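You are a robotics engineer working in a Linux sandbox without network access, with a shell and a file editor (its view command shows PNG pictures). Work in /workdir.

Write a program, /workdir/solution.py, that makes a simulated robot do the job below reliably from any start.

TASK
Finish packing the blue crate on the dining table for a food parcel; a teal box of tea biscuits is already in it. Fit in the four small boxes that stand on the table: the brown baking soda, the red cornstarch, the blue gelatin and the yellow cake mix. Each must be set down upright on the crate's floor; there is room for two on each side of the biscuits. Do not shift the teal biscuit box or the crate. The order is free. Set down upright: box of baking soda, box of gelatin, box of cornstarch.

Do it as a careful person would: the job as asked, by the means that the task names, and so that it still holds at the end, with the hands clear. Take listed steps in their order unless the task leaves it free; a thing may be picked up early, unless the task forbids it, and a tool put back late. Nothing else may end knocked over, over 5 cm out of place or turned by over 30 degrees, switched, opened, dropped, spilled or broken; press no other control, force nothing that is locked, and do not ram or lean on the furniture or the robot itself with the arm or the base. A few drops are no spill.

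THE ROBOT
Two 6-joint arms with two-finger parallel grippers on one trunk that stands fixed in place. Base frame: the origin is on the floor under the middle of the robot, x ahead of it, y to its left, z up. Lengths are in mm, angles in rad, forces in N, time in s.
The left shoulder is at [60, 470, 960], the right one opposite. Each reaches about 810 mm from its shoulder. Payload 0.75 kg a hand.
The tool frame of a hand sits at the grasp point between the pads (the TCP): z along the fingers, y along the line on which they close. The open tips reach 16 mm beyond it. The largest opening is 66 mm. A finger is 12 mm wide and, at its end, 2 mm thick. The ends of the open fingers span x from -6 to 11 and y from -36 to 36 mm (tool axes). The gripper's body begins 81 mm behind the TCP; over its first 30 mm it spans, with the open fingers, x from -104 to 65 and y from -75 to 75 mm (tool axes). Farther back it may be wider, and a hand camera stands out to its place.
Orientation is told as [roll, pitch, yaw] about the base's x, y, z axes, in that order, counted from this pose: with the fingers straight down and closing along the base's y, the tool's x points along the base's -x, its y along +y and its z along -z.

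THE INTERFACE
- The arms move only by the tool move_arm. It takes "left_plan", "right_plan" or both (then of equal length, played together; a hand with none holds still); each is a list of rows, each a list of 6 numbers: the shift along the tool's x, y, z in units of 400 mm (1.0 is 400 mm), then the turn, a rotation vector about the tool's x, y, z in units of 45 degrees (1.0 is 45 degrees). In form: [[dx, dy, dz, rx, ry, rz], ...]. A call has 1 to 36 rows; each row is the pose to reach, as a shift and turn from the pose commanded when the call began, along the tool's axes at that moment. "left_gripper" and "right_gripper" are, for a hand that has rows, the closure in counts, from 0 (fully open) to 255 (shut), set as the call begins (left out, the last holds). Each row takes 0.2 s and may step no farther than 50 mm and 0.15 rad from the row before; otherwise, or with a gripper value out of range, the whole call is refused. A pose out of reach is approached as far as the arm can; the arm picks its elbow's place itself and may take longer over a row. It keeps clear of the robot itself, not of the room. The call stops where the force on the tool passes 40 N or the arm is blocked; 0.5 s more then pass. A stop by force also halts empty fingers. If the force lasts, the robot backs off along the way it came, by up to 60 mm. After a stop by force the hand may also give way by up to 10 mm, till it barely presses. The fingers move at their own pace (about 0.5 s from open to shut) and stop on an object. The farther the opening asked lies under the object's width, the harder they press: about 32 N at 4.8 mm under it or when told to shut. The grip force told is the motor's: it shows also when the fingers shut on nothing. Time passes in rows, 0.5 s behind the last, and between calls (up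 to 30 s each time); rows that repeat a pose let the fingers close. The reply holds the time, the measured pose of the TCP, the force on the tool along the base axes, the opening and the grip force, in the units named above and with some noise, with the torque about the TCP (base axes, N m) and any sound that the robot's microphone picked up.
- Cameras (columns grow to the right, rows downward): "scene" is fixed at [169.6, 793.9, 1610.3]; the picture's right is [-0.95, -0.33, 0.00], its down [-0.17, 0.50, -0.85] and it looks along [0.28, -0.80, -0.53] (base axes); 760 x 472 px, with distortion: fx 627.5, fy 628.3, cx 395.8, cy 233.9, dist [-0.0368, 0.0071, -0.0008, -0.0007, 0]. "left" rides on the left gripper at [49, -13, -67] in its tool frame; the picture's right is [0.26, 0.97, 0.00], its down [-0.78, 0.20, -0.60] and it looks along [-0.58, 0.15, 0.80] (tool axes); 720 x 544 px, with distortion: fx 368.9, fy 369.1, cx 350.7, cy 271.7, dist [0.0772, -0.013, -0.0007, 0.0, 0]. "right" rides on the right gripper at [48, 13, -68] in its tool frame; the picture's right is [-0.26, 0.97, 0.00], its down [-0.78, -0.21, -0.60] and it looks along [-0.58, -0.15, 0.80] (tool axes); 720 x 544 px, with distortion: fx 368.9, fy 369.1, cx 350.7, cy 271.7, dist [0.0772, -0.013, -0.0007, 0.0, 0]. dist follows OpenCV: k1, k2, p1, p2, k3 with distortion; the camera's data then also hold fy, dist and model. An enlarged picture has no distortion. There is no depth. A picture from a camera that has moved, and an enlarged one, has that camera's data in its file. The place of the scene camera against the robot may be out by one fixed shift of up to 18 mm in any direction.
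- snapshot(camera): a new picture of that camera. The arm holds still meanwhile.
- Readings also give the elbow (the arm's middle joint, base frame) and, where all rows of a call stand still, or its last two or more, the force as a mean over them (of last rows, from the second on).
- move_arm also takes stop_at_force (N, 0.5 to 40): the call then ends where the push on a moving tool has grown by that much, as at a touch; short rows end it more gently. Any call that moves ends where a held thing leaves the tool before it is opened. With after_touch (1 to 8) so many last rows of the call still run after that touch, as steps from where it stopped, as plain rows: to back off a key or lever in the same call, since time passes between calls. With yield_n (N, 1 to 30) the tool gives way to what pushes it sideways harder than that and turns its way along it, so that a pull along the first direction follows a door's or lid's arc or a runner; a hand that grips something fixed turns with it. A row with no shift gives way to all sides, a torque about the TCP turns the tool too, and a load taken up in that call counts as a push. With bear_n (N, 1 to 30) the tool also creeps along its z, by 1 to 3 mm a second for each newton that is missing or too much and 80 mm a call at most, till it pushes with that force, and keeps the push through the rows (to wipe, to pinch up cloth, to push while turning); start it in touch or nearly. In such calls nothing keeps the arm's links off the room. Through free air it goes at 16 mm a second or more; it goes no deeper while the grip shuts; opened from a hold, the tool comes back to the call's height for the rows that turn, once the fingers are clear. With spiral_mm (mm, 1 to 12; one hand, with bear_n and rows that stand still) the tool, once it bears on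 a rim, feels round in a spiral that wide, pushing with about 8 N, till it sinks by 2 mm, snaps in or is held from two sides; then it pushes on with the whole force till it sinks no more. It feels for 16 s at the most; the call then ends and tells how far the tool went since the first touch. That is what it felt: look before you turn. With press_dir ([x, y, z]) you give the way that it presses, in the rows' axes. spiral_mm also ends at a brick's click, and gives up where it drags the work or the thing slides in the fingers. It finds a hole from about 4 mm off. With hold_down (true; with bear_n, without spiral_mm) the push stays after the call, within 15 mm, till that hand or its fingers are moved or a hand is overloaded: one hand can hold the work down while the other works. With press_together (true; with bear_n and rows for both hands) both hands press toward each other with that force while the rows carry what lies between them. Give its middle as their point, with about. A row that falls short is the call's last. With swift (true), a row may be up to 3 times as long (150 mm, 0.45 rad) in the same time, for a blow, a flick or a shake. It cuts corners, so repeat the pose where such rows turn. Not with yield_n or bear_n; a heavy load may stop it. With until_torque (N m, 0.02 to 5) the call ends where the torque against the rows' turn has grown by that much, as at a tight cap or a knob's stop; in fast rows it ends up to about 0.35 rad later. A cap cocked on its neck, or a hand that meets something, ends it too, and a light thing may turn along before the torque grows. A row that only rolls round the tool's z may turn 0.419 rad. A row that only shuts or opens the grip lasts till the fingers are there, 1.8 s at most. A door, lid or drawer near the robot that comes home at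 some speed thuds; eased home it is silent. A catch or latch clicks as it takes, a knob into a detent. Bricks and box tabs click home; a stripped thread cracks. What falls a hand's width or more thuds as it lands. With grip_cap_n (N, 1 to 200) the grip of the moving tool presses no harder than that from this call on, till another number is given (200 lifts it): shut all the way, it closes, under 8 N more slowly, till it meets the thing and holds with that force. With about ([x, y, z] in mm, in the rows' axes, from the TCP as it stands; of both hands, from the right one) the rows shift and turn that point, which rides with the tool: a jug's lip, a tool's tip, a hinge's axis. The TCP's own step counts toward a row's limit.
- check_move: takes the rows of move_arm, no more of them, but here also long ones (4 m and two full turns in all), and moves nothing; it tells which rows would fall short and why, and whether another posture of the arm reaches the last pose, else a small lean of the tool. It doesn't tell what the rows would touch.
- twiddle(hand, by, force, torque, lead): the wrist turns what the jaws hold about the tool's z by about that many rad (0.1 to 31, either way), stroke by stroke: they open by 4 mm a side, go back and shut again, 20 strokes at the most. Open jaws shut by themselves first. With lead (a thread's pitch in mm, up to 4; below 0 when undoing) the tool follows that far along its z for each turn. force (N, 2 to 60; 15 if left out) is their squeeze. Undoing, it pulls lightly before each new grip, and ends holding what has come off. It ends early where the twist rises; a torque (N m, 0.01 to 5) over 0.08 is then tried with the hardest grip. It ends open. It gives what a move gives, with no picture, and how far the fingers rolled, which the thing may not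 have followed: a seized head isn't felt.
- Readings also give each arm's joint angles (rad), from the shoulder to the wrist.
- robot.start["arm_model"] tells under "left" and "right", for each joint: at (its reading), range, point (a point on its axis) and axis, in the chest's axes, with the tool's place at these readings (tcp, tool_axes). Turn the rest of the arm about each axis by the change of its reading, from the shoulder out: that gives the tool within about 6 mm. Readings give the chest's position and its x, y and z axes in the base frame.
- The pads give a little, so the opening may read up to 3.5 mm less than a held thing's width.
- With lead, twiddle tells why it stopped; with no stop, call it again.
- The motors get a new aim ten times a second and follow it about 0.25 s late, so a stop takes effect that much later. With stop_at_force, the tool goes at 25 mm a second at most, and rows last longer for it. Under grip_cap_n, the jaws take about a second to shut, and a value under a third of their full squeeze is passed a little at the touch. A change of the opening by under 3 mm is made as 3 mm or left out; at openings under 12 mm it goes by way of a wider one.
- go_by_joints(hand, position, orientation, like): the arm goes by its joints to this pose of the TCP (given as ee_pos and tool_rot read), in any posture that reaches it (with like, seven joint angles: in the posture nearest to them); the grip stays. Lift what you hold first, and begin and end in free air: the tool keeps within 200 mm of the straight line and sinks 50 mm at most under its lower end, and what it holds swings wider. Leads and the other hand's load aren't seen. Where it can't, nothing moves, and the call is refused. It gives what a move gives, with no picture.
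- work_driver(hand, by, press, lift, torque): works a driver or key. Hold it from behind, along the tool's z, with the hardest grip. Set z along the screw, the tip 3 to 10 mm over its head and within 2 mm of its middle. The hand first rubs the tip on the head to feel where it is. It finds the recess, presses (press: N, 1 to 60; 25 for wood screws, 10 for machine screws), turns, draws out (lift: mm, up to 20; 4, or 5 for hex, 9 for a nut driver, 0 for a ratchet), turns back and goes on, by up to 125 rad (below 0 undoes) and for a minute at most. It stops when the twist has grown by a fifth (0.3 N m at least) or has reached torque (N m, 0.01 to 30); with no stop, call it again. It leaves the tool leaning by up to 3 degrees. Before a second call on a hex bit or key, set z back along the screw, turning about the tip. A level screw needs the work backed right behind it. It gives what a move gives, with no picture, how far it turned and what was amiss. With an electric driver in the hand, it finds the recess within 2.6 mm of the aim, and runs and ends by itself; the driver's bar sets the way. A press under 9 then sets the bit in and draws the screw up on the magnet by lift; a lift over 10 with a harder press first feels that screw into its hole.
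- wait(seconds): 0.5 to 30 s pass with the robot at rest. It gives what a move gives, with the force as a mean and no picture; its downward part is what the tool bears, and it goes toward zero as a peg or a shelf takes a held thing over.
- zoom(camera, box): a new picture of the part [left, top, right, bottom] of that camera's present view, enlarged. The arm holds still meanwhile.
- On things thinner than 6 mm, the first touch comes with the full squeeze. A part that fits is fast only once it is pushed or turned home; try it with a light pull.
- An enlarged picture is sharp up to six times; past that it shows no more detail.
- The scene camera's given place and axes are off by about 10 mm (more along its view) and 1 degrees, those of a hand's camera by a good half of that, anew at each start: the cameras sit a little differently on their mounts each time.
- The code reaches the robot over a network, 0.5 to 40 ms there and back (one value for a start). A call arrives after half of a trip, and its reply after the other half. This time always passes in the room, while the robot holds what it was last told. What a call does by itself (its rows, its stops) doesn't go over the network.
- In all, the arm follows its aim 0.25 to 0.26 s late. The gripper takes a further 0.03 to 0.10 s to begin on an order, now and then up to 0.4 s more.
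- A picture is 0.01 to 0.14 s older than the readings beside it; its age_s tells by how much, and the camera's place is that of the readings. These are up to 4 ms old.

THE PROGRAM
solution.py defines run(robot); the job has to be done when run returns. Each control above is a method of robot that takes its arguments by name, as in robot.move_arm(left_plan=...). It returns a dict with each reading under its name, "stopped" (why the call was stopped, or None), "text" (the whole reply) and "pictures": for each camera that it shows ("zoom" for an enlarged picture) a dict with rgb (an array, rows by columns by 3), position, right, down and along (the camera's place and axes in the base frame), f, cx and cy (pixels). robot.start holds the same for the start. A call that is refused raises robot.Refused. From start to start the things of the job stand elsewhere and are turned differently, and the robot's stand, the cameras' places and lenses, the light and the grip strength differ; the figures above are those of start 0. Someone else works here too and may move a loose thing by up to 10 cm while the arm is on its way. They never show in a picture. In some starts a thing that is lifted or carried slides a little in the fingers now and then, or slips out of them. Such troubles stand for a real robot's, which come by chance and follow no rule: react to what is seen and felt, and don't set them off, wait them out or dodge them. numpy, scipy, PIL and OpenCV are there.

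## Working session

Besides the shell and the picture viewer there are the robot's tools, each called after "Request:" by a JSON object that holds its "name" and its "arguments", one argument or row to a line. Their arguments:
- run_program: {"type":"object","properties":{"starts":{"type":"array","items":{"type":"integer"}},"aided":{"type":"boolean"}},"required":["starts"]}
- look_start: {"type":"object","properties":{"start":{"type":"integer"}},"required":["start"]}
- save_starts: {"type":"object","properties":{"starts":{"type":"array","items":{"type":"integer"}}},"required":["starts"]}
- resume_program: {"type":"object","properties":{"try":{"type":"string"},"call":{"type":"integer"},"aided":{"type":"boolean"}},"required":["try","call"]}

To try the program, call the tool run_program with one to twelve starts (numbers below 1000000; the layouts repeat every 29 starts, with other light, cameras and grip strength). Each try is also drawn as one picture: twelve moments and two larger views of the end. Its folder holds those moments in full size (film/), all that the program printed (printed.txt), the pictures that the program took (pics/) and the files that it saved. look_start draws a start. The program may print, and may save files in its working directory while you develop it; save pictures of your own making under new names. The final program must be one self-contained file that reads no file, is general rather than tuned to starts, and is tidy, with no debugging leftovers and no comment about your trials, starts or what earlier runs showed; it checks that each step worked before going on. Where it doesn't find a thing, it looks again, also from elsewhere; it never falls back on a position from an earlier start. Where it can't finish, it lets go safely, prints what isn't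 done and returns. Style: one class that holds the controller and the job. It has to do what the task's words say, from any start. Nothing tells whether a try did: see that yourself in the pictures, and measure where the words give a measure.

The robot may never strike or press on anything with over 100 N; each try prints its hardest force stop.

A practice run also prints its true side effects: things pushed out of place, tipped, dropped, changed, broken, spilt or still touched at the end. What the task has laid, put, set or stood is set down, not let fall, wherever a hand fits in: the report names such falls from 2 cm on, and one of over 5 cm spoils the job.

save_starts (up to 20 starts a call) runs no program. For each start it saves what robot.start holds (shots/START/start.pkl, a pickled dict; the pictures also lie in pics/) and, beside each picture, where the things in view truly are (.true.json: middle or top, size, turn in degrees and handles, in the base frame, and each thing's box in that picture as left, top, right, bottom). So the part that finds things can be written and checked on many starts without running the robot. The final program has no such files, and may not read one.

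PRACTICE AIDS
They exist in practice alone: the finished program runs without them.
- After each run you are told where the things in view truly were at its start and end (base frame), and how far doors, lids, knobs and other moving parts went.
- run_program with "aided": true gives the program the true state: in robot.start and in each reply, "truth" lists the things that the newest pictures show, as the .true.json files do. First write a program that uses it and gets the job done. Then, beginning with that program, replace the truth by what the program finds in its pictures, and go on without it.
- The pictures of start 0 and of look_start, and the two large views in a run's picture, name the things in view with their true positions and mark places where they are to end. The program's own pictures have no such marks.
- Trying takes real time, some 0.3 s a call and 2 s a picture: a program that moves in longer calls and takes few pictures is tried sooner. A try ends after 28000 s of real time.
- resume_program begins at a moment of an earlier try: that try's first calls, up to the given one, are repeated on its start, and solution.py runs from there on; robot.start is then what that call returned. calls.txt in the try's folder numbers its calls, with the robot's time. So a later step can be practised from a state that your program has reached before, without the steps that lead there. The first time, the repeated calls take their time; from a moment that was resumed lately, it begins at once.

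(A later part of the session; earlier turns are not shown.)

```bash
cd /workdir; cat layouts.txt; cat solution.py
```

```text
0 L [284.9, 54.7, 1050.2] R [276.7, -757.9, 1105.3] cam [ 169.6  793.9 1610.3] [-0.2, 0.1, 959.8]
     box of baking soda [757.0, -353.0, 825.0] [85.0, 45.0, 140.0] -129.0 [755.0, 895.0]
     box of cake mix [493.0, 76.0, 825.0] [85.0, 45.0, 140.0] -87.0 [755.0, 895.0]
     box of cornstarch [447.0, -270.0, 825.0] [85.0, 45.0, 140.0] -174.0 [755.0, 895.0]
     box of gelatin [650.0, 120.0, 825.0] [85.0, 45.0, 140.0] 0.0 [755.0, 895.0]
     box of tea biscuits [580.0, -100.0, 794.0] [150.0, 45.0, 70.0] 90.0 [759.0, 829.0]
     recycling crate [580.0, -100.0, 805.0] [260.0, 200.0, 100.0] 0.0 [755.0, 855.0]
1 L [282.4, 68.1, 1050.0] R [283.1, -758.0, 1060.3] cam [ 490.5 -979.5 1631.3] [-0.1, -0.0, 960.1]
     box of baking soda [660.0, -422.0, 825.0] [85.0, 45.0, 140.0] -172.0 [755.0, 895.0]
     box of cake mix [483.0, 165.0, 825.0] [85.0, 45.0, 140.0] -167.0 [755.0, 895.0]
     box of cornstarch [472.0, -318.0, 825.0] [85.0, 45.0, 140.0] -90.0 [755.0, 895.0]
     box of gelatin [593.0, 213.0, 825.0] [85.0, 45.0, 140.0] -174.0 [755.0, 895.0]
     box of tea biscuits [580.0, -100.0, 794.0] [150.0, 45.0, 70.0] 90.0 [759.0, 829.0]
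     recycling crate [580.0, -100.0, 805.0] [260.0, 200.0, 100.0] 0.0 [755.0, 855.0]
2 L [289.8, 21.9, 1072.3] R [280.7, -310.3, 1147.7] cam [  376.  -1064.9  1629.5] [0.2, 0.0, 960.1]
     box of baking soda [452.0, -390.0, 825.0] [85.0, 45.0, 140.0] 90.0 [755.0, 895.0]
     box of cake mix [400.0, 70.0, 825.0] [85.0, 45.0, 140.0] 0.0 [755.0, 895.0]
     box of cornstarch [349.0, -413.0, 825.0] [85.0, 45.0, 140.0] 14.0 [755.0, 895.0]
     box of gelatin [534.0, 96.0, 825.0] [85.0, 45.0, 140.0] 164.0 [755.0, 895.0]
     box of tea biscuits [480.0, -150.0, 794.0] [150.0, 45.0, 70.0] 90.0 [759.0, 829.0]
     recycling crate [480.0, -150.0, 805.0] [260.0, 200.0, 100.0] 0.0 [755.0, 855.0]
3 L [280.1, 75.1, 1050.3] R [294.9, -197.2, 1141.5] cam [1629.9  -84.5 1206.6] [0.2, -0.1, 959.9]
     box of baking soda [556.0, -340.0, 825.0] [85.0, 45.0, 140.0] -180.0 [755.0, 895.0]
     box of cake mix [503.0, 67.0, 825.0] [85.0, 45.0, 140.0] 86.0 [755.0, 895.0]
     box of cornstarch [460.0, -424.0, 825.0] [85.0, 45.0, 140.0] -86.0 [755.0, 895.0]
     box of gelatin [635.0, 216.0, 825.0] [85.0, 45.0, 140.0] -76.0 [755.0, 895.0]
     box of tea biscuits [530.0, -100.0, 794.0] [150.0, 45.0, 70.0] 90.0 [759.0, 829.0]
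     recycling crate [530.0, -100.0, 805.0] [260.0, 200.0, 100.0] 0.0 [755.0, 855.0]
4 L [278.9, 80.1, 1050.5] R [313.9, -730.6, 1039.9] cam [ 243.5  940.6 1516.5] [0.0, 0.0, 960.1]
     box of baking soda [720.0, -262.0, 825.0] [85.0, 45.0, 140.0] 6.0 [755.0, 895.0]
     box of cake mix [476.0, 176.0, 825.0] [85.0, 45.0, 140.0] 13.0 [755.0, 895.0]
     box of cornstarch [424.0, -268.0, 825.0] [85.0, 45.0, 140.0] 179.0 [755.0, 895.0]
     box of gelatin [619.0, 215.0, 825.0] [85.0, 45.0, 140.0] -82.0 [755.0, 895.0]
     box of tea biscuits [530.0, 0.0, 794.0] [150.0, 45.0, 70.0] 90.0 [759.0, 829.0]
     recycling crate [530.0, 0.0, 805.0] [260.0, 200.0, 100.0] 0.0 [755.0, 855.0]
5 L [281.9, 69.6, 1079.4] R [399.1, -288.5, 1051.5] cam [  243.  -1404.   1817.8] [0.1, -0.0, 960.1]
     box of baking soda [582.0, -362.0, 825.0] [85.0, 45.0, 140.0] -18.0 [755.0, 895.0]
     box of cake mix [429.0, 112.0, 825.0] [85.0, 45.0, 140.0] 0.0 [755.0, 895.0]
     box of cornstarch [458.0, -343.0, 825.0] [85.0, 45.0, 140.0] 50.0 [755.0, 895.0]
     box of gelatin [600.0, 70.0, 825.0] [85.0, 45.0, 140.0] 0.0 [755.0, 895.0]
     box of tea biscuits [530.0, -150.0, 794.0] [150.0, 45.0, 70.0] 90.0 [759.0, 829.0]
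     recycling crate [530.0, -150.0, 805.0] [260.0, 200.0, 100.0] 0.0 [755.0, 855.0]
6 L [285.5, 51.6, 1049.8] R [331.4, -254.8, 1102.8] cam [  402.1 -1462.3  1797.5] [-0.1, 0.1, 959.9]
     box of baking soda [600.0, -370.0, 825.0] [85.0, 45.0, 140.0] 0.0 [755.0, 895.0]
     box of cake mix [402.0, 56.0, 825.0] [85.0, 45.0, 140.0] -178.0 [755.0, 895.0]
     box of cornstarch [485.0, -361.0, 825.0] [85.0, 45.0, 140.0] -78.0 [755.0, 895.0]
     box of gelatin [654.0, 154.0, 825.0] [85.0, 45.0, 140.0] 128.0 [755.0, 895.0]
     box of tea biscuits [530.0, -150.0, 794.0] [150.0, 45.0, 70.0] 90.0 [759.0, 829.0]
     recycling crate [530.0, -150.0, 805.0] [260.0, 200.0, 100.0] 0.0 [755.0, 855.0]
7 L [283.4, 62.3, 1050.0] R [321.6, -267.3, 1124.7] cam [ 710.1  573.5 1269.2] [-0.0, -0.1, 960.0]
     box of baking soda [674.0, -316.0, 825.0] [85.0, 45.0, 140.0] -85.0 [755.0, 895.0]
     box of cake mix [416.0, 78.0, 825.0] [85.0, 45.0, 140.0] -40.0 [755.0, 895.0]
     box of cornstarch [442.0, -350.0, 825.0] [85.0, 45.0, 140.0] 0.0 [755.0, 895.0]
     box of gelatin [581.0, 32.0, 825.0] [85.0, 45.0, 140.0] 99.0 [755.0, 895.0]
     box of tea biscuits [530.0, -150.0, 794.0] [150.0, 45.0, 70.0] 90.0 [759.0, 829.0]
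     recycling crate [530.0, -150.0, 805.0] [260.0, 200.0, 100.0] 0.0 [755.0, 855.0]
8 L [280.5, 74.5, 1050.7] R [422.4, -337.0, 1051.6] cam [1168.4 -303.  1165. ] [0.1, -0.0, 959.9]
     box of baking soda [579.0, -375.0, 825.0] [85.0, 45.0, 140.0] 129.0 [755.0, 895.0]
     box of cake mix [459.0, 169.0, 825.0] [85.0, 45.0, 140.0] 84.0 [755.0, 895.0]
     box of cornstarch [406.0, -386.0, 825.0] [85.0, 45.0, 140.0] 93.0 [755.0, 895.0]
     box of gelatin [600.0, 120.0, 825.0] [85.0, 45.0, 140.0] 0.0 [755.0, 895.0]
     box of tea biscuits [530.0, -100.0, 794.0] [150.0, 45.0, 70.0] 90.0 [759.0, 829.0]
     recycling crate [530.0, -100.0, 805.0] [260.0, 200.0, 100.0] 0.0 [755.0, 855.0]
9 L [289.7, 23.1, 1049.6] R [325.7, -303.0, 1153.2] cam [ 439.   907.7 1563.9] [-0.2, -0.1, 959.9]
     box of baking soda [681.0, -362.0, 825.0] [85.0, 45.0, 140.0] -161.0 [755.0, 895.0]
     box of cake mix [427.0, 113.0, 825.0] [85.0, 45.0, 140.0] 133.0 [755.0, 895.0]
     box of cornstarch [424.0, -381.0, 825.0] [85.0, 45.0, 140.0] -2.0 [755.0, 895.0]
     box of gelatin [600.0, 70.0, 825.0] [85.0, 45.0, 140.0] 0.0 [755.0, 895.0]
     box of tea biscuits [530.0, -150.0, 794.0] [150.0, 45.0, 70.0] 90.0 [759.0, 829.0]
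     recycling crate [530.0, -150.0, 805.0] [260.0, 200.0, 100.0] 0.0 [755.0, 855.0]
10 L [263.6, 122.4, 1114.1] R [313.2, -731.1, 1038.8] cam [  501.  -1308.7  1722.1] [-0.1, -0.1, 960.1]
     box of baking soda [650.0, -270.0, 825.0] [85.0, 45.0, 140.0] 0.0 [755.0, 895.0]
     box of cake mix [561.0, 262.0, 825.0] [85.0, 45.0, 140.0] 143.0 [755.0, 895.0]
     box of cornstarch [500.0, -270.0, 825.0] [85.0, 45.0, 140.0] 0.0 [755.0, 895.0]
     box of gelatin [686.0, 168.0, 825.0] [85.0, 45.0, 140.0] -53.0 [755.0, 895.0]
     recycling crate [580.0, -50.0, 805.0] [260.0, 200.0, 100.0] 0.0 [755.0, 855.0]
11 L [280.0, 75.9, 1050.6] R [311.9, -732.0, 1038.9] cam [ 627.9  600.8 1499.9] [0.0, -0.1, 960.0]
     box of baking soda [719.0, -209.0, 825.0] [85.0, 45.0, 140.0] 178.0 [755.0, 895.0]
     box of cake mix [517.0, 246.0, 825.0] [85.0, 45.0, 140.0] 50.0 [755.0, 895.0]
     box of cornstarch [500.0, -270.0, 825.0] [85.0, 45.0, 140.0] 0.0 [755.0, 895.0]
     box of gelatin [637.0, 113.0, 825.0] [85.0, 45.0, 140.0] -100.0 [755.0, 895.0]
     box of tea biscuits [580.0, -50.0, 794.0] [150.0, 45.0, 70.0] 90.0 [759.0, 829.0]
     recycling crate [580.0, -50.0, 805.0] [260.0, 200.0, 100.0] 0.0 [755.0, 855.0]
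12 L [279.3, 78.4, 1083.0] R [277.7, -756.2, 1090.5] cam [  897.1 -1624.3  1943.8] [0.0, 0.1, 959.9]
     box of baking soda [695.0, -345.0, 825.0] [85.0, 45.0, 140.0] -161.0 [755.0, 895.0]
     box of cake mix [450.0, 120.0, 825.0] [85.0, 45.0, 140.0] 0.0 [755.0, 895.0]
     box of cornstarch [398.0, -262.0, 825.0] [85.0, 45.0, 140.0] 106.0 [755.0, 895.0]
     box of gelatin [600.0, 120.0, 825.0] [85.0, 45.0, 140.0] 0.0 [755.0, 895.0]
     box of tea biscuits [530.0, -100.0, 794.0] [150.0, 45.0, 70.0] 90.0 [759.0, 829.0]
     recycling crate [530.0, -100.0, 805.0] [260.0, 200.0, 100.0] 0.0 [755.0, 855.0]
13 L [329.9, 129.4, 1050.3] R [333.5, -709.8, 1039.5] cam [-253.2  450.1 1158. ] [-0.0, -0.1, 959.9]
     box of baking soda [586.0, -280.0, 825.0] [85.0, 45.0, 140.0] 1.0 [755.0, 895.0]
     box of cake mix [497.0, 232.0, 825.0] [85.0, 45.0, 140.0] 87.0 [755.0, 895.0]
     box of cornstarch [436.0, -148.0, 825.0] [85.0, 45.0, 140.0] 82.0 [755.0, 895.0]
     box of gelatin [693.0, 226.0, 825.0] [85.0, 45.0, 140.0] -77.0 [755.0, 895.0]
     box of tea biscuits [580.0, 50.0, 794.0] [150.0, 45.0, 70.0] 90.0 [759.0, 829.0]
     recycling crate [580.0, 50.0, 805.0] [260.0, 200.0, 100.0] 0.0 [755.0, 855.0]
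14 L [336.3, 111.0, 1050.6] R [230.5, -677.4, 1138.6] cam [ 368.5  815.6 1769.7] [-0.1, -0.2, 960.1]
     box of baking soda [698.0, -317.0, 825.0] [85.0, 45.0, 140.0] 0.0 [755.0, 895.0]
     box of cake mix [534.0, 121.0, 825.0] [85.0, 45.0, 140.0] -99.0 [755.0, 895.0]
     box of cornstarch [523.0, -299.0, 825.0] [85.0, 45.0, 140.0] -175.0 [755.0, 895.0]
     box of gelatin [685.0, 189.0, 825.0] [85.0, 45.0, 140.0] -173.0 [755.0, 895.0]
     box of tea biscuits [580.0, -100.0, 794.0] [150.0, 45.0, 70.0] 90.0 [759.0, 829.0]
     recycling crate [580.0, -100.0, 805.0] [260.0, 200.0, 100.0] 0.0 [755.0, 855.0]
15 L [279.1, 80.7, 1051.0] R [340.6, -243.6, 1082.7] cam [ 509.   791.  1749.3] [0.1, 0.0, 960.0]
     box of baking soda [696.0, -257.0, 825.0] [85.0, 45.0, 140.0] -162.0 [755.0, 895.0]
     box of cake mix [501.0, 181.0, 825.0] [85.0, 45.0, 140.0] -87.0 [755.0, 895.0]
     box of cornstarch [481.0, -359.0, 825.0] [85.0, 45.0, 140.0] -168.0 [755.0, 895.0]
     box of gelatin [600.0, 120.0, 825.0] [85.0, 45.0, 140.0] 0.0 [755.0, 895.0]
     box of tea biscuits [530.0, -100.0, 794.0] [150.0, 45.0, 70.0] 90.0 [759.0, 829.0]
     recycling crate [530.0, -100.0, 805.0] [260.0, 200.0, 100.0] 0.0 [755.0, 855.0]
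16 L [289.7, 13.5, 1049.3] R [356.8, -359.0, 1095.9] cam [ 241.3 1117.3 1802.8] [0.0, 0.1, 959.9]
     box of baking soda [600.0, -370.0, 825.0] [85.0, 45.0, 140.0] 0.0 [755.0, 895.0]
     box of cake mix [531.0, 0.0, 825.0] [85.0, 45.0, 140.0] 4.0 [755.0, 895.0]
     box of cornstarch [459.0, -419.0, 825.0] [85.0, 45.0, 140.0] 98.0 [755.0, 895.0]
     box of gelatin [558.0, 90.0, 825.0] [85.0, 45.0, 140.0] 130.0 [755.0, 895.0]
     box of tea biscuits [530.0, -150.0, 794.0] [150.0, 45.0, 70.0] 90.0 [759.0, 829.0]
     recycling crate [530.0, -150.0, 805.0] [260.0, 200.0, 100.0] 0.0 [755.0, 855.0]
17 L [284.7, 54.2, 1073.5] R [198.0, -700.6, 1136.4] cam [  449.2 -1150.2  1325.2] [-0.1, -0.1, 960.1]
     box of baking soda [685.0, -327.0, 825.0] [85.0, 45.0, 140.0] 174.0 [755.0, 895.0]
     box of cake mix [402.0, 75.0, 825.0] [85.0, 45.0, 140.0] 92.0 [755.0, 895.0]
     box of cornstarch [468.0, -362.0, 825.0] [85.0, 45.0, 140.0] 14.0 [755.0, 895.0]
     box of gelatin [503.0, 12.0, 825.0] [85.0, 45.0, 140.0] 171.0 [755.0, 895.0]
     box of tea biscuits [530.0, -150.0, 794.0] [150.0, 45.0, 70.0] 90.0 [759.0, 829.0]
     recycling crate [530.0, -150.0, 805.0] [260.0, 200.0, 100.0] 0.0 [755.0, 855.0]
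18 L [335.1, 113.5, 1051.1] R [285.7, -755.6, 1038.4] cam [  727.7 -1371.   1681. ] [-0.1, -0.1, 960.1]
     box of baking soda [732.0, -309.0, 825.0] [85.0, 45.0, 140.0] -87.0 [755.0, 895.0]
     box of cake mix [500.0, 120.0, 825.0] [85.0, 45.0, 140.0] 0.0 [755.0, 895.0]
     box of cornstarch [543.0, -421.0, 825.0] [85.0, 45.0, 140.0] 141.0 [755.0, 895.0]
     box of gelatin [589.0, 252.0, 825.0] [85.0, 45.0, 140.0] -171.0 [755.0, 895.0]
     box of tea biscuits [580.0, -100.0, 794.0] [150.0, 45.0, 70.0] 90.0 [759.0, 829.0]
     recycling crate [580.0, -100.0, 805.0] [260.0, 200.0, 100.0] 0.0 [755.0, 855.0]
19 L [314.6, 163.2, 1051.3] R [336.8, -707.7, 1068.9] cam [1447.2 -840.6 1654.3] [-0.0, 0.0, 960.0]
     box of baking soda [650.0, -170.0, 825.0] [85.0, 45.0, 140.0] 0.0 [755.0, 895.0]
     box of cake mix [556.0, 257.0, 825.0] [85.0, 45.0, 140.0] 90.0 [755.0, 895.0]
     box of cornstarch [549.0, -228.0, 825.0] [85.0, 45.0, 140.0] 53.0 [755.0, 895.0]
     box of gelatin [679.0, 208.0, 825.0] [85.0, 45.0, 140.0] 40.0 [755.0, 895.0]
     box of tea biscuits [580.0, 50.0, 794.0] [150.0, 45.0, 70.0] 90.0 [759.0, 829.0]
     recycling crate [580.0, 50.0, 805.0] [260.0, 200.0, 100.0] 0.0 [755.0, 855.0]
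20 L [285.7, 52.3, 1081.9] R [335.1, -250.9, 1087.7] cam [ 627.7 1205.7 1721. ] [0.1, -0.1, 960.1]
     box of baking soda [600.0, -370.0, 825.0] [85.0, 45.0, 140.0] 0.0 [755.0, 895.0]
     box of cake mix [514.0, 50.0, 825.0] [85.0, 45.0, 140.0] 175.0 [755.0, 895.0]
     box of cornstarch [428.0, -404.0, 825.0] [85.0, 45.0, 140.0] 85.0 [755.0, 895.0]
     box of gelatin [566.0, 128.0, 825.0] [85.0, 45.0, 140.0] -18.0 [755.0, 895.0]
     box of tea biscuits [530.0, -150.0, 794.0] [150.0, 45.0, 70.0] 90.0 [759.0, 829.0]
     recycling crate [530.0, -150.0, 805.0] [260.0, 200.0, 100.0] 0.0 [755.0, 855.0]
21 L [284.8, 55.9, 1086.6] R [295.0, -750.7, 1095.6] cam [  840.4 -1585.5  1981. ] [-0.1, 0.1, 959.9]
     box of baking soda [599.0, -276.0, 825.0] [85.0, 45.0, 140.0] 3.0 [755.0, 895.0]
     box of cake mix [476.0, 129.0, 825.0] [85.0, 45.0, 140.0] 180.0 [755.0, 895.0]
     box of cornstarch [476.0, -305.0, 825.0] [85.0, 45.0, 140.0] 45.0 [755.0, 895.0]
     box of gelatin [569.0, 221.0, 825.0] [85.0, 45.0, 140.0] -85.0 [755.0, 895.0]
     box of tea biscuits [530.0, -100.0, 794.0] [150.0, 45.0, 70.0] 90.0 [759.0, 829.0]
     recycling crate [530.0, -100.0, 805.0] [260.0, 200.0, 100.0] 0.0 [755.0, 855.0]
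22 L [289.4, 20.2, 1049.4] R [379.7, -401.3, 1090.3] cam [ 980.7 -689.8 1166.1] [-0.0, 0.0, 960.1]
     box of baking soda [618.0, -439.0, 825.0] [85.0, 45.0, 140.0] -105.0 [755.0, 895.0]
     box of cake mix [414.0, 33.0, 825.0] [85.0, 45.0, 140.0] 45.0 [755.0, 895.0]
     box of cornstarch [365.0, -404.0, 825.0] [85.0, 45.0, 140.0] -89.0 [755.0, 895.0]
     box of gelatin [550.0, 70.0, 825.0] [85.0, 45.0, 140.0] 0.0 [755.0, 895.0]
     box of tea biscuits [480.0, -150.0, 794.0] [150.0, 45.0, 70.0] 90.0 [759.0, 829.0]
     recycling crate [480.0, -150.0, 805.0] [260.0, 200.0, 100.0] 0.0 [755.0, 855.0]
23 L [275.9, 90.5, 1085.1] R [314.6, -730.0, 1036.7] cam [ -431.5 -1635.   1277.7] [-0.0, 0.0, 959.9]
     box of baking soda [650.0, -270.0, 825.0] [85.0, 45.0, 140.0] 0.0 [755.0, 895.0]
     box of cake mix [499.0, 263.0, 825.0] [85.0, 45.0, 140.0] -42.0 [755.0, 895.0]
     box of cornstarch [533.0, -276.0, 825.0] [85.0, 45.0, 140.0] 90.0 [755.0, 895.0]
     box of gelatin [680.0, 192.0, 825.0] [85.0, 45.0, 140.0] -71.0 [755.0, 895.0]
     box of tea biscuits [580.0, -50.0, 794.0] [150.0, 45.0, 70.0] 90.0 [759.0, 829.0]
     recycling crate [580.0, -50.0, 805.0] [260.0, 200.0, 100.0] 0.0 [755.0, 855.0]
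24 L [290.3, 5.2, 1049.3] R [243.2, -780.8, 1090.3] cam [ 345.4 -937.6 1700.2] [0.1, 0.0, 960.0]
     box of baking soda [607.0, -403.0, 825.0] [85.0, 45.0, 140.0] 138.0 [755.0, 895.0]
     box of cake mix [479.0, 193.0, 825.0] [85.0, 45.0, 140.0] 176.0 [755.0, 895.0]
     box of cornstarch [439.0, -504.0, 825.0] [85.0, 45.0, 140.0] -176.0 [755.0, 895.0]
     box of gelatin [600.0, 70.0, 825.0] [85.0, 45.0, 140.0] 0.0 [755.0, 895.0]
     box of tea biscuits [530.0, -150.0, 794.0] [150.0, 45.0, 70.0] 90.0 [759.0, 829.0]
     recycling crate [530.0, -150.0, 805.0] [260.0, 200.0, 100.0] 0.0 [755.0, 855.0]
25 L [282.6, 65.3, 1050.7] R [269.0, -764.5, 1050.4] cam [1739.7 -457.1 1349.5] [0.1, -0.1, 959.9]
     box of baking soda [697.0, -451.0, 825.0] [85.0, 45.0, 140.0] -95.0 [755.0, 895.0]
     box of cake mix [458.0, 122.0, 825.0] [85.0, 45.0, 140.0] 91.0 [755.0, 895.0]
     box of cornstarch [457.0, -410.0, 825.0] [85.0, 45.0, 140.0] 102.0 [755.0, 895.0]
     box of gelatin [658.0, 244.0, 825.0] [85.0, 45.0, 140.0] 174.0 [755.0, 895.0]
     box of tea biscuits [580.0, -100.0, 794.0] [150.0, 45.0, 70.0] 90.0 [759.0, 829.0]
     recycling crate [580.0, -100.0, 805.0] [260.0, 200.0, 100.0] 0.0 [755.0, 855.0]
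26 L [283.8, 60.5, 1050.0] R [288.6, -752.7, 1037.6] cam [ 167.8 -963.3 1561.4] [-0.1, -0.1, 960.0]
     box of baking soda [638.0, -276.0, 825.0] [85.0, 45.0, 140.0] -41.0 [755.0, 895.0]
     box of cake mix [450.0, 142.0, 825.0] [85.0, 45.0, 140.0] 6.0 [755.0, 895.0]
     box of cornstarch [513.0, -376.0, 825.0] [85.0, 45.0, 140.0] -7.0 [755.0, 895.0]
     box of gelatin [600.0, 170.0, 825.0] [85.0, 45.0, 140.0] 0.0 [755.0, 895.0]
     box of tea biscuits [530.0, -50.0, 794.0] [150.0, 45.0, 70.0] 90.0 [759.0, 829.0]
     recycling crate [530.0, -50.0, 805.0] [260.0, 200.0, 100.0] 0.0 [755.0, 855.0]
27 L [272.8, 99.0, 1072.2] R [294.9, -748.9, 1062.8] cam [1255.  -751.7 1184.7] [-0.0, -0.1, 959.8]
     box of baking soda [685.0, -353.0, 825.0] [85.0, 45.0, 140.0] -91.0 [755.0, 895.0]
     box of cake mix [457.0, 179.0, 825.0] [85.0, 45.0, 140.0] -163.0 [755.0, 895.0]
     box of cornstarch [518.0, -304.0, 825.0] [85.0, 45.0, 140.0] 1.0 [755.0, 895.0]
     box of gelatin [563.0, 232.0, 825.0] [85.0, 45.0, 140.0] 48.0 [755.0, 895.0]
     recycling crate [580.0, -100.0, 805.0] [260.0, 200.0, 100.0] 0.0 [755.0, 855.0]
28 L [289.9, 10.6, 1049.1] R [330.8, -329.6, 1082.3] cam [ 911.   792.1 1615.6] [-0.2, 0.0, 960.1]
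     box of baking soda [560.0, -499.0, 825.0] [85.0, 45.0, 140.0] -176.0 [755.0, 895.0]
     box of cake mix [456.0, 171.0, 825.0] [85.0, 45.0, 140.0] 17.0 [755.0, 895.0]
     box of cornstarch [450.0, -370.0, 825.0] [85.0, 45.0, 140.0] 0.0 [755.0, 895.0]
     box of gelatin [582.0, 22.0, 825.0] [85.0, 45.0, 140.0] -100.0 [755.0, 895.0]
     box of tea biscuits [530.0, -150.0, 794.0] [150.0, 45.0, 70.0] 90.0 [759.0, 829.0]
     recycling crate [530.0, -150.0, 805.0] [260.0, 200.0, 100.0] 0.0 [755.0, 855.0]
29 L [281.5, 69.7, 1050.6] R [222.1, -685.1, 1146.3] cam [  561.1 -1056.   1518.7] [0.1, -0.1, 959.9]
     box of baking soda [757.0, -353.0, 825.0] [85.0, 45.0, 140.0] -129.0 [755.0, 895.0]
     box of cake mix [493.0, 76.0, 825.0] [85.0, 45.0, 140.0] -87.0 [755.0, 895.0]
     box of cornstarch [447.0, -270.0, 825.0] [85.0, 45.0, 140.0] -174.0 [755.0, 895.0]
     box of gelatin [650.0, 120.0, 825.0] [85.0, 45.0, 140.0] 0.0 [755.0, 895.0]
     box of tea biscuits [580.0, -100.0, 794.0] [150.0, 45.0, 70.0] 90.0 [759.0, 829.0]
     recycling crate [580.0, -100.0, 805.0] [260.0, 200.0, 100.0] 0.0 [755.0, 855.0]
30 L [335.5, 115.4, 1050.4] R [283.9, -758.9, 1088.3] cam [ 677.8 -940.7 1646.2] [0.1, -0.1, 960.0]
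     box of baking soda [660.0, -422.0, 825.0] [85.0, 45.0, 140.0] -172.0 [755.0, 895.0]
     box of cake mix [483.0, 165.0, 825.0] [85.0, 45.0, 140.0] -167.0 [755.0, 895.0]
     box of cornstarch [472.0, -318.0, 825.0] [85.0, 45.0, 140.0] -90.0 [755.0, 895.0]
     box of gelatin [593.0, 213.0, 825.0] [85.0, 45.0, 140.0] -174.0 [755.0, 895.0]
     box of tea biscuits [580.0, -100.0, 794.0] [150.0, 45.0, 70.0] 90.0 [759.0, 829.0]
     recycling crate [580.0, -100.0, 805.0] [260.0, 200.0, 100.0] 0.0 [755.0, 855.0]
31 L [288.8, 29.4, 1050.3] R [312.4, -279.1, 1132.5] cam [ 758.7 1554.1 2047.5] [-0.1, 0.1, 959.9]
     box of baking soda [452.0, -390.0, 825.0] [85.0, 45.0, 140.0] 90.0 [755.0, 895.0]
     box of cake mix [400.0, 70.0, 825.0] [85.0, 45.0, 140.0] 0.0 [755.0, 895.0]
     box of cornstarch [349.0, -413.0, 825.0] [85.0, 45.0, 140.0] 14.0 [755.0, 895.0]
     box of gelatin [534.0, 96.0, 825.0] [85.0, 45.0, 140.0] 164.0 [755.0, 895.0]
     box of tea biscuits [480.0, -150.0, 794.0] [150.0, 45.0, 70.0] 90.0 [759.0, 829.0]
     recycling crate [480.0, -150.0, 805.0] [260.0, 200.0, 100.0] 0.0 [755.0, 855.0]
32 L [287.0, 42.0, 1049.9] R [360.2, -212.9, 1052.0] cam [1738.6 -518.4 1850.3] [-0.1, -0.2, 960.0]
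     box of baking soda [556.0, -340.0, 825.0] [85.0, 45.0, 140.0] -180.0 [755.0, 895.0]
     box of cake mix [503.0, 67.0, 825.0] [85.0, 45.0, 140.0] 86.0 [755.0, 895.0]
     box of cornstarch [460.0, -424.0, 825.0] [85.0, 45.0, 140.0] -86.0 [755.0, 895.0]
     box of gelatin [635.0, 216.0, 825.0] [85.0, 45.0, 140.0] -76.0 [755.0, 895.0]
     box of tea biscuits [530.0, -100.0, 794.0] [150.0, 45.0, 70.0] 90.0 [759.0, 829.0]
     recycling crate [530.0, -100.0, 805.0] [260.0, 200.0, 100.0] 0.0 [755.0, 855.0]
33 L [278.7, 81.2, 1089.0] R [247.2, -662.4, 1125.8] cam [ 207.9  826.4 1739.2] [0.1, 0.1, 960.0]
     box of baking soda [720.0, -262.0, 825.0] [85.0, 45.0, 140.0] 6.0 [755.0, 895.0]
     box of cake mix [476.0, 176.0, 825.0] [85.0, 45.0, 140.0] 13.0 [755.0, 895.0]
     box of cornstarch [424.0, -268.0, 825.0] [85.0, 45.0, 140.0] 179.0 [755.0, 895.0]
     box of gelatin [619.0, 215.0, 825.0] [85.0, 45.0, 140.0] -82.0 [755.0, 895.0]
     box of tea biscuits [530.0, 0.0, 794.0] [150.0, 45.0, 70.0] 90.0 [759.0, 829.0]
     recycling crate [530.0, 0.0, 805.0] [260.0, 200.0, 100.0] 0.0 [755.0, 855.0]
34 L [289.3, 19.0, 1049.5] R [353.4, -223.8, 1051.8] cam [ 468.9 -740.5 1476.2] [-0.1, 0.1, 960.0]
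     box of baking soda [582.0, -362.0, 825.0] [85.0, 45.0, 140.0] -18.0 [755.0, 895.0]
     box of cake mix [429.0, 112.0, 825.0] [85.0, 45.0, 140.0] 0.0 [755.0, 895.0]
     box of cornstarch [458.0, -343.0, 825.0] [85.0, 45.0, 140.0] 50.0 [755.0, 895.0]
     box of gelatin [600.0, 70.0, 825.0] [85.0, 45.0, 140.0] 0.0 [755.0, 895.0]
     box of tea biscuits [530.0, -150.0, 794.0] [150.0, 45.0, 70.0] 90.0 [759.0, 829.0]
     recycling crate [530.0, -150.0, 805.0] [260.0, 200.0, 100.0] 0.0 [755.0, 855.0]
35 L [289.4, 23.8, 1049.2] R [279.8, -216.9, 1149.6] cam [ 326.3 -894.8 1209.7] [-0.0, -0.0, 959.9]
     box of baking soda [600.0, -370.0, 825.0] [85.0, 45.0, 140.0] 0.0 [755.0, 895.0]
     box of cake mix [402.0, 56.0, 825.0] [85.0, 45.0, 140.0] -178.0 [755.0, 895.0]
     box of cornstarch [485.0, -361.0, 825.0] [85.0, 45.0, 140.0] -78.0 [755.0, 895.0]
     box of gelatin [654.0, 154.0, 825.0] [85.0, 45.0, 140.0] 128.0 [755.0, 895.0]
     box of tea biscuits [530.0, -150.0, 794.0] [150.0, 45.0, 70.0] 90.0 [759.0, 829.0]
     recycling crate [530.0, -150.0, 805.0] [260.0, 200.0, 100.0] 0.0 [755.0, 855.0]
36 L [289.6, 12.9, 1048.8] R [202.9, -697.6, 1141.9] cam [1484.5  384.  1284.7] [-0.0, -0.1, 959.9]
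     box of baking soda [674.0, -316.0, 825.0] [85.0, 45.0, 140.0] -85.0 [755.0, 895.0]
     box of cake mix [416.0, 78.0, 825.0] [85.0, 45.0, 140.0] -40.0 [755.0, 895.0]
     box of cornstarch [442.0, -350.0, 825.0] [85.0, 45.0, 140.0] 0.0 [755.0, 895.0]
     box of gelatin [581.0, 32.0, 825.0] [85.0, 45.0, 140.0] 99.0 [755.0, 895.0]
     box of tea biscuits [530.0, -150.0, 794.0] [150.0, 45.0, 70.0] 90.0 [759.0, 829.0]
     recycling crate [530.0, -150.0, 805.0] [260.0, 200.0, 100.0] 0.0 [755.0, 855.0]
37 L [288.2, 34.0, 1080.9] R [347.5, -233.0, 1088.8] cam [1660.7 -250.5 1906.3] [0.1, -0.0, 960.0]
     box of baking soda [579.0, -375.0, 825.0] [85.0, 45.0, 140.0] 129.0 [755.0, 895.0]
     box of cake mix [459.0, 169.0, 825.0] [85.0, 45.0, 140.0] 84.0 [755.0, 895.0]
     box of cornstarch [406.0, -386.0, 825.0] [85.0, 45.0, 140.0] 93.0 [755.0, 895.0]
     box of gelatin [600.0, 120.0, 825.0] [85.0, 45.0, 140.0] 0.0 [755.0, 895.0]
     box of tea biscuits [530.0, -100.0, 794.0] [150.0, 45.0, 70.0] 90.0 [759.0, 829.0]
     recycling crate [530.0, -100.0, 805.0] [260.0, 200.0, 100.0] 0.0 [755.0, 855.0]
38 L [289.9, 17.7, 1049.7] R [345.5, -307.7, 1052.2] cam [ 602.3  670.9 1173.1] [-0.1, -0.1, 960.0]
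     box of baking soda [681.0, -362.0, 825.0] [85.0, 45.0, 140.0] -161.0 [755.0, 895.0]
     box of cake mix [427.0, 113.0, 825.0] [85.0, 45.0, 140.0] 133.0 [755.0, 895.0]
     box of cornstarch [424.0, -381.0, 825.0] [85.0, 45.0, 140.0] -2.0 [755.0, 895.0]
     box of gelatin [600.0, 70.0, 825.0] [85.0, 45.0, 140.0] 0.0 [755.0, 895.0]
     box of tea biscuits [530.0, -150.0, 794.0] [150.0, 45.0, 70.0] 90.0 [759.0, 829.0]
     recycling crate [530.0, -150.0, 805.0] [260.0, 200.0, 100.0] 0.0 [755.0, 855.0]
39 L [326.5, 137.7, 1050.8] R [313.2, -731.4, 1038.8] cam [  17.6 -751.6 1643.8] [-0.0, 0.0, 960.1]
     box of baking soda [650.0, -270.0, 825.0] [85.0, 45.0, 140.0] 0.0 [755.0, 895.0]
     box of cake mix [561.0, 262.0, 825.0] [85.0, 45.0, 140.0] 143.0 [755.0, 895.0]
     box of cornstarch [500.0, -270.0, 825.0] [85.0, 45.0, 140.0] 0.0 [755.0, 895.0]
     box of gelatin [686.0, 168.0, 825.0] [85.0, 45.0, 140.0] -53.0 [755.0, 895.0]
     box of tea biscuits [580.0, -50.0, 794.0] [150.0, 45.0, 70.0] 90.0 [759.0, 829.0]
     recycling crate [580.0, -50.0, 805.0] [260.0, 200.0, 100.0] 0.0 [755.0, 855.0]
import numpy as np, pickle
from scipy.spatial.transform import Rotation as Rot
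np.set_printoptions(precision=1,suppress=True,linewidth=200)
R0=np.diag([-1.,1,-1])
def Ry(a): c,s=np.cos(a),np.sin(a); return np.array([[c,0,s],[0,1,0],[-s,0,c]])
def Rz(a): c,s=np.cos(a),np.sin(a); return np.array([[c,-s,0],[s,c,0],[0,0,1]])
def T(R,p):
    M=np.eye(4); M[:3,:3]=R; M[:3,3]=p; return M
def tool(az,al): return Rz(np.radians(az))@Ry(-np.radians(al))@R0
def pose(r,h): return T(Rot.from_euler('xyz',r[h+'_tool_rot']).as_matrix()@R0,r[h+'_ee_pos'])
class X:
    def __init__(s,robot):
        s.robot=robot; s.log=[]; s.cmd={h:pose(robot.start,h) for h in ('left','right')}; s.last=robot.start
    def move(s,h,M,g=None,step=35,hold=1,**k):
        D=np.linalg.inv(s.cmd[h])@M; rv=Rot.from_matrix(D[:3,:3]).as_rotvec()
        n=int(max(np.linalg.norm(D[:3,3])/step,np.linalg.norm(rv)/(0.12*step/35)))+1
        rows=[list(D[:3,3]*k/n/400)+list(rv*k/n/(np.pi/4)) for k in range(1,n+1)]
        kw={h+'_plan':rows+[rows[-1]]*hold}
        if g is not None: kw[h+'_gripper']=g
        r=s.robot.move_arm(**kw,**k); s.cmd[h]=M; s.last=r
        print(h,M[:3,3],'err',(pose(r,h)[:3,3]-M[:3,3]),np.degrees(Rot.from_matrix(pose(r,h)[:3,:3]@M[:3,:3].T).as_rotvec()),r['stopped'] or '','F',r[h+'_wrist_force'],'w',r[h+'_width'],r[h+'_grasp_force'],[l for l in r['text'].split('\n') if 'sound' in l or 'heard' in l])
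        return r
    def snap(s,c):
        r=s.robot.snapshot(camera=c); s.log.append((c,r,s.last)); return r
    def zoom(s,P,w):
        p=s.robot.start['pictures']['scene']; d=np.array(P,float)-p['position']; z=d@p['along']
        u=p['f']*(d@p['right'])/z+p['cx']; v=p['f']*(d@p['down'])/z+p['cy']; a=p['f']*w/z/2
        b=[int(max(0,u-a)),int(max(0,v-a*0.62)),int(min(760,u+a)),int(min(472,v+a*0.62))]
        r=s.robot.zoom(camera='scene',box=b); s.log.append(('zoom',r,s.last)); return r
    def true(s,r,n):
        for t in r['truth']:
            if n in t['name']: return t
    def save(s): pickle.dump(s.log,open('log.pkl','wb'))
SH={'left':np.array([60.,470,960]),'right':np.array([60.,-470,960])}
SG={'left':-1,'right':1}
def fk(h,q):
    s=SG[h]; q=np.array(q,float)
    A=Rz(s*q[0])@Ry(q[1]); el=SH[h]+A@[60,0,300]
    B=A@Ry(q[3]); w=el+B@[0,0,300]
    C=B@Rz(s*q[4])@Ry(q[5])@Rz(s*q[6])
    return T(C,w+C@[0,0,199.7]),el,w
def ik(h,M,flip=False):
    s=SG[h]; w=M[:3,3]-199.7*M[:3,2]-SH[h]
    a=np.hypot(60,300); b=300; d=np.linalg.norm(w)
    if d>a+b: return None
    psi=np.arctan2(w[1],w[0]); r=np.hypot(w[0],w[1])
    th=np.arctan2(r,w[2]); be=np.arccos((a*a+d*d-b*b)/(2*a*d)); bend=np.pi-np.arccos((a*a+b*b-d*d)/(2*a*b))
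    off=np.arctan2(60,300)
    q2=th-be-off; q4=bend+off
    W=(Rz(psi)@Ry(q2+q4)).T@M[:3,:3]
    q6=np.arccos(np.clip(W[2,2],-1,1)); q5=np.arctan2(W[1,2],W[0,2]); q7=np.arctan2(W[2,1],-W[2,0])
    if flip: q6=-q6; q5-=np.pi*np.sign(q5); q7-=np.pi*np.sign(q7)
    return np.array([s*psi,q2,0,q4,s*q5,q6,s*q7])
def tool(az,al): return Rz(np.radians(az))@Ry(-np.radians(al))@R0
def run(robot):
    x=X(robot); rng=np.random.default_rng(1)
    c=np.array([t for t in robot.start['truth'] if 'crate' in t['name']][0]['centre'])
    park={'left':T(tool(-20,0),[330,330,1080]),'right':T(tool(20,0),[330,-400,1080])}
    def go(h,M):
        A=x.cmd[h]; 
        wa=A[:3,3]-200*A[:3,2]; wb=M[:3,3]-200*M[:3,2]; rv=Rot.from_matrix(A[:3,:3].T@M[:3,:3]).as_rotvec()
        for t in (0.25,0.5,0.75):
            R=A[:3,:3]@Rot.from_rotvec(rv*t).as_matrix(); x.move(h,T(R,wa+(wb-wa)*t+200*R[:,2]),hold=0)
        x.move(h,M,hold=3)
    for h in park: go(h,park[h])
    for h in park:
        n=0
        while n<13:
            az=-SG[h]*rng.uniform(-110,30); al=rng.uniform(-20,50); R=tool(az,al)
            p=np.array([rng.uniform(330,620),c[1]-SG[h]*rng.uniform(-30,330),rng.uniform(965,1100)])
            M=T(R,p); q=ik(h,M)
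            if q is None or q[3]<0.6 or not 0.3<q[5]<2.1 or abs(q[4])>1.6 or abs(q[6])>2.2: continue
            cam=p+R@[48,0,-68]; look=R@[-0.42,0,0.9]; d=c+[0,0,30]-cam
            if look@d/np.linalg.norm(d)<0.9: continue
            go(h,M); x.snap(h); n+=1
        go(h,park[h])
    x.save()
```

```bash
cd /workdir; cat shots/11/pics/000_scene.true.json | head -60; python3 -c "
import pickle
L=pickle.load(open('runs/005_start11/log.pkl','rb'))
print(len(L)); print(L[0][1].keys()); print(L[0][1].get('truth')); print({k:v for k,v in L[0][2].items() if k not in ('pictures','text','truth')}); print(L[0][2]['text'])
"; cat dev/mont.py; tail -30 runs/005_start11/printed.txt; ls runs/005_start11
```

```text
{"time_s": 0.0, "things": [{"name": "box of baking soda", "centre": [719.0, -209.0, 825.0], "size": [85.0, 45.0, 140.0], "yaw": 178.0, "tilt": 0, "foot_top_z": [755.0, 895.0], "box": [170, 182, 233, 265]}, {"name": "recycling crate", "centre": [580.0, -50.0, 805.0], "size": [260.0, 200.0, 100.0], "yaw": 0.0, "tilt": 0, "foot_top_z": [755.0, 855.0], "box": [210, 204, 392, 362]}, {"name": "box of gelatin", "centre": [637.0, 113.0, 825.0], "size": [85.0, 45.0, 140.0], "yaw": -100.0, "tilt": 0, "foot_top_z": [755.0, 895.0], "box": [253, 303, 302, 414]}, {"name": "box of cornstarch", "centre": [500.0, -270.0, 825.0], "size": [85.0, 45.0, 140.0], "yaw": 0.0, "tilt": 0, "foot_top_z": [755.0, 895.0], "box": [291, 141, 346, 214]}, {"name": "box of cake mix", "centre": [517.0, 246.0, 825.0], "size": [85.0, 45.0, 140.0], "yaw": 50.0, "tilt": 0, "foot_top_z": [755.0, 895.0], "box": [356, 358, 418, 479]}, {"name": "box of tea biscuits", "centre": [580.0, -50.0, 794.0], "size": [150.0, 45.0, 70.0], "yaw": 90.0, "tilt": 0, "foot_top_z": [759.0, 829.0], "box": [278, 236, 322, 306]}]}26
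dict_keys(['stopped', 'text', 'taken', 'truth', 'pictures'])
[{'name': 'box of baking soda', 'centre': [719.0, -209.0, 825.0], 'size': [85.0, 45.0, 140.0], 'yaw': 178.0, 'tilt': 0, 'foot_top_z': [755.0, 895.0]}, {'name': 'recycling crate', 'centre': [580.0, -50.0, 805.0], 'size': [260.0, 200.0, 100.0], 'yaw': 0.0, 'tilt': 0, 'foot_top_z': [755.0, 855.0]}, {'name': 'box of gelatin', 'centre': [637.0, 113.0, 825.0], 'size': [85.0, 45.0, 140.0], 'yaw': -100.0, 'tilt': 0, 'foot_top_z': [755.0, 895.0]}, {'name': 'box of cornstarch', 'centre': [500.0, -270.0, 825.0], 'size': [85.0, 45.0, 140.0], 'yaw': 0.0, 'tilt': 0, 'foot_top_z': [755.0, 895.0]}, {'name': 'box of cake mix', 'centre': [517.0, 246.0, 825.0], 'size': [85.0, 45.0, 140.0], 'yaw': 50.0, 'tilt': 0, 'foot_top_z': [755.0, 895.0]}, {'name': 'box of tea biscuits', 'centre': [580.0, -50.0, 794.0], 'size': [150.0, 45.0, 70.0], 'yaw': 90.0, 'tilt': 0, 'foot_top_z': [759.0, 829.0]}]
{'stopped': None, 'time_s': 13.9, 'left_ee_pos': [373.2, 261.3, 1004.2], 'left_tool_rot': [-0.014, -0.803, -0.663], 'left_wrist_force': [12.7, -4.5, 2.4], 'left_mean force': [12.76, -6.19, 2.39], 'left_wrist_torque': [0.08, 0.37, -0.07], 'left_width': 65.9, 'left_grasp_force': 0.1, 'left_joint angles': [0.529, -0.332, 0.0, 2.314, 0.302, 0.377, -0.377], 'left_elbow': [24.0, 491.0, 1263.0], 'right_ee_pos': [328.8, -400.0, 1080.0], 'right_tool_rot': [-0.012, -0.006, 0.346], 'right_wrist_force': [-7.1, -3.3, -4.9], 'right_mean force': [-6.69, -3.04, -5.51], 'right_wrist_torque': [0.17, -0.27, 0.05], 'right_width': 65.9, 'right_grasp_force': 0.0, 'right_joint angles': [0.264, -0.271, 0.0, 1.792, -0.012, 1.614, -0.084], 'right_elbow': [38.0, -476.1, 1265.0], "left joints allow a turn about the tool's z of": [2.618, -3.316], 'chest position': [0.0, -0.1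, 960.0], 'chest axes': [[1.0, 0.0, 0.0], [0.0, 1.0, 0.0], [0.0, 0.0, 1.0]]}
time_s: 13.9
left_ee_pos: [373.2, 261.3, 1004.2]
left_tool_rot: [-0.014, -0.803, -0.663]
left_wrist_force: [12.7, -4.5, 2.4]
left_mean force: [12.76, -6.19, 2.39]
left_wrist_torque: [0.08, 0.37, -0.07]
left_width: 65.9
left_grasp_force: 0.1
left_joint angles: [0.529, -0.332, 0.0, 2.314, 0.302, 0.377, -0.377]
left_elbow: [24.0, 491.0, 1263.0]
right_ee_pos: [328.8, -400.0, 1080.0]
right_tool_rot: [-0.012, -0.006, 0.346]
right_wrist_force: [-7.1, -3.3, -4.9]
right_mean force: [-6.69, -3.04, -5.51]
right_wrist_torque: [0.17, -0.27, 0.05]
right_width: 65.9
right_grasp_force: 0.0
right_joint angles: [0.264, -0.271, 0.0, 1.792, -0.012, 1.614, -0.084]
right_elbow: [38.0, -476.1, 1265.0]
left joints allow a turn about the tool's z of: [2.618, -3.316]
chest position: [0.0, -0.1, 960.0]
chest axes: [[1.0, 0.0, 0.0], [0.0, 1.0, 0.0], [0.0, 0.0, 1.0]]
import sys,cv2,numpy as np,os
def mont(files,out,cols=3,w=640):
    ims=[]
    for f in files:
        i=cv2.imread(f) if isinstance(f,str) else f
        h=int(w*544/720); s=min(w/i.shape[1],h/i.shape[0])
        j=cv2.resize(i,None,fx=s,fy=s,interpolation=cv2.INTER_AREA); o=np.zeros((h,w,3),np.uint8); o[:min(h,j.shape[0]),:min(w,j.shape[1])]=j[:h,:w]
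        if isinstance(f,str): cv2.putText(o,os.path.basename(f)[:-4],(5,20),0,0.6,(0,255,0),2)
        ims.append(o)
    while len(ims)%cols: ims.append(ims[0]*0)
    cv2.imwrite(out,np.vstack([np.hstack(ims[r:r+cols]) for r in range(0,len(ims),cols)]))
if __name__=='__main__': mont(sys.argv[4:],sys.argv[1],int(sys.argv[2]),int(sys.argv[3]))
right [ 448.9 -168.8 1050.8] err [-2.4 -0.6 -5.4] [-1.  -0.4  0. ]  F [-12.1, -7.7, -6.3] w 65.9 0.0 []
right [ 474.7 -168.9 1057.7] err [-1.8  0.7 -5.1] [-1.3 -0.1  0.1]  F [-14.2, -8.8, -6.2] w 65.9 0.1 []
right [ 475.2 -150.1 1036.8] err [ 0.6 -1.  -1.3] [-1.   0.   0.1]  F [2.1, 1.0, 6.8] w 65.9 0.0 []
right [ 475.6 -132.5 1016.5] err [ 0.7 -1.9 -0.9] [-0.9 -0.1  0.2]  F [1.6, 0.7, 6.0] w 65.9 0.0 []
right [ 475.8 -116.3  996.9] err [ 0.9 -2.2 -2.5] [-1.   0.2  0.1]  F [2.1, 1.5, 6.3] w 65.9 0.1 []
right [ 475.6 -101.3  977.7] err [ 1.9 -2.1 -3.7] [-0.9 -0.1 -0.1]  F [1.6, 1.0, 6.0] w 65.9 0.0 []
right [457.2 -97.1 972.2] err [ 1.3 -3.6 -7.3] [-1.4 -0.5  0.1]  F [-11.3, -13.0, -2.7] w 65.9 0.0 []
right [436.9 -92.8 969.7] err [ 2.  -3.8 -7. ] [-1.4 -0.4 -0.1]  F [-11.2, -14.1, -4.3] w 65.9 0.0 []
right [415.1 -88.3 970.4] err [ 1.8 -3.7 -7.4] [-1.5 -0.5  0. ]  F [-11.2, -15.0, -4.4] w 65.9 0.1 []
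right [392.1 -83.2 974.6] err [ 0.4 -3.5 -7.4] [-1.5 -0.3  0.1]  F [-10.3, -13.1, -3.5] w 65.9 0.1 []
right [ 422.3 -110.5  978.4] err [ -0.4  -0.5 -23.6] [-2.8  1.1 -0.2]  F [16.0, 16.6, 2.9] w 65.9 0.1 []
right [ 448.1 -137.9  982.8] err [ -0.5  -0.1 -22.9] [-2.9  1.2 -0.3]  F [13.9, 12.8, 0.7] w 65.9 0.2 []
right [ 469.5 -166.9  987.7] err [ -0.3  -0.4 -22.8] [-2.5  1.5 -0.1]  F [0.3, 2.2, -7.4] w 65.9 0.0 []
right [ 487.4 -198.8  992.9] err [ -1.1  -0.5 -16.1] [-2.   1.1  0.1]  F [-7.1, -2.5, -7.8] w 65.9 0.0 []
right [ 473.  -192.  1014.3] err [  3.2  -1.7 -18.9] [-2.2  1.5  0.3]  F [17.5, 8.0, 3.1] w 65.9 0.1 []
right [ 461.2 -189.8 1038. ] err [  3.6  -0.3 -17.9] [-2.3  1.4  0.1]  F [16.5, 7.8, 3.6] w 65.9 0.1 []
right [ 451.  -192.8 1063.6] err [  3.5   0.8 -16.5] [-2.1  1.4  0.3]  F [14.6, 6.9, 3.7] w 65.9 0.0 []
right [ 441.3 -201.4 1090.6] err [  3.6   1.2 -14.4] [-1.7  1.2  0. ]  F [13.6, 6.3, 4.0] w 65.9 0.1 []
right [ 448.9 -223.7 1070.9] err [ 0.1  1.4 -0.4] [-1.  -0.8 -0.1]  F [-3.7, 0.2, 1.5] w 65.9 0.1 []
right [ 456.1 -248.1 1051.4] err [-1.   0.6 -0.9] [-1.  -0.5  0. ]  F [-6.2, -0.6, -1.3] w 65.9 0.0 []
right [ 463.1 -274.7 1032.3] err [-1.2 -0.7 -3.3] [-1.1 -0.1 -0.1]  F [-13.6, -2.0, -5.3] w 65.9 0.0 []
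right [ 470.3 -303.5 1013.6] err [-2.5 -0.  -2.8] [-1.   0.1 -0.3]  F [-14.0, -1.5, -4.6] w 65.9 0.1 []
right [ 451.4 -263.7 1014.4] err [  2.   -2.  -14.2] [-1.2  1.5  0.2]  F [15.9, 4.0, 1.8] w 65.9 0.1 []
right [ 432.3 -224.3 1015.2] err [  1.6  -2.1 -14.7] [-1.7  1.2  0.3]  F [15.7, 5.7, 2.0] w 65.9 0.1 []
right [ 413.  -185.2 1016. ] err [  0.6  -1.8 -16.7] [-2.1  1.2  0. ]  F [10.4, 4.9, -0.6] w 65.9 0.0 []
right [ 393.3 -146.5 1016.9] err [ -0.8  -3.4 -10.5] [-1.7  0.7  0.1]  F [-5.6, -7.0, -3.7] w 65.9 0.0 []
right [ 384.5 -211.6 1028.6] err [  2.4   3.9 -13.4] [-1.6  0.3  0.5]  F [10.5, 8.7, 1.0] w 65.9 0.1 []
right [ 370.6 -276.3 1042.8] err [ 2.9  3.7 -9.9] [-1.2  0.5  0.6]  F [10.6, 6.7, 2.2] w 65.9 0.0 []
right [ 352.3 -339.4 1059.8] err [ 2.6  3.3 -7.7] [-1.1  0.7  0.5]  F [11.1, 5.6, 2.0] w 65.9 0.0 []
right [ 330. -400. 1080.] err [-0.1  1.4 -7.8] [-1.   1.   0.1]  F [3.1, 1.5, -7.8] w 65.9 0.0 []
calls.txt
film
film.png
log.pkl
pics
printed.txt
solution.py
```

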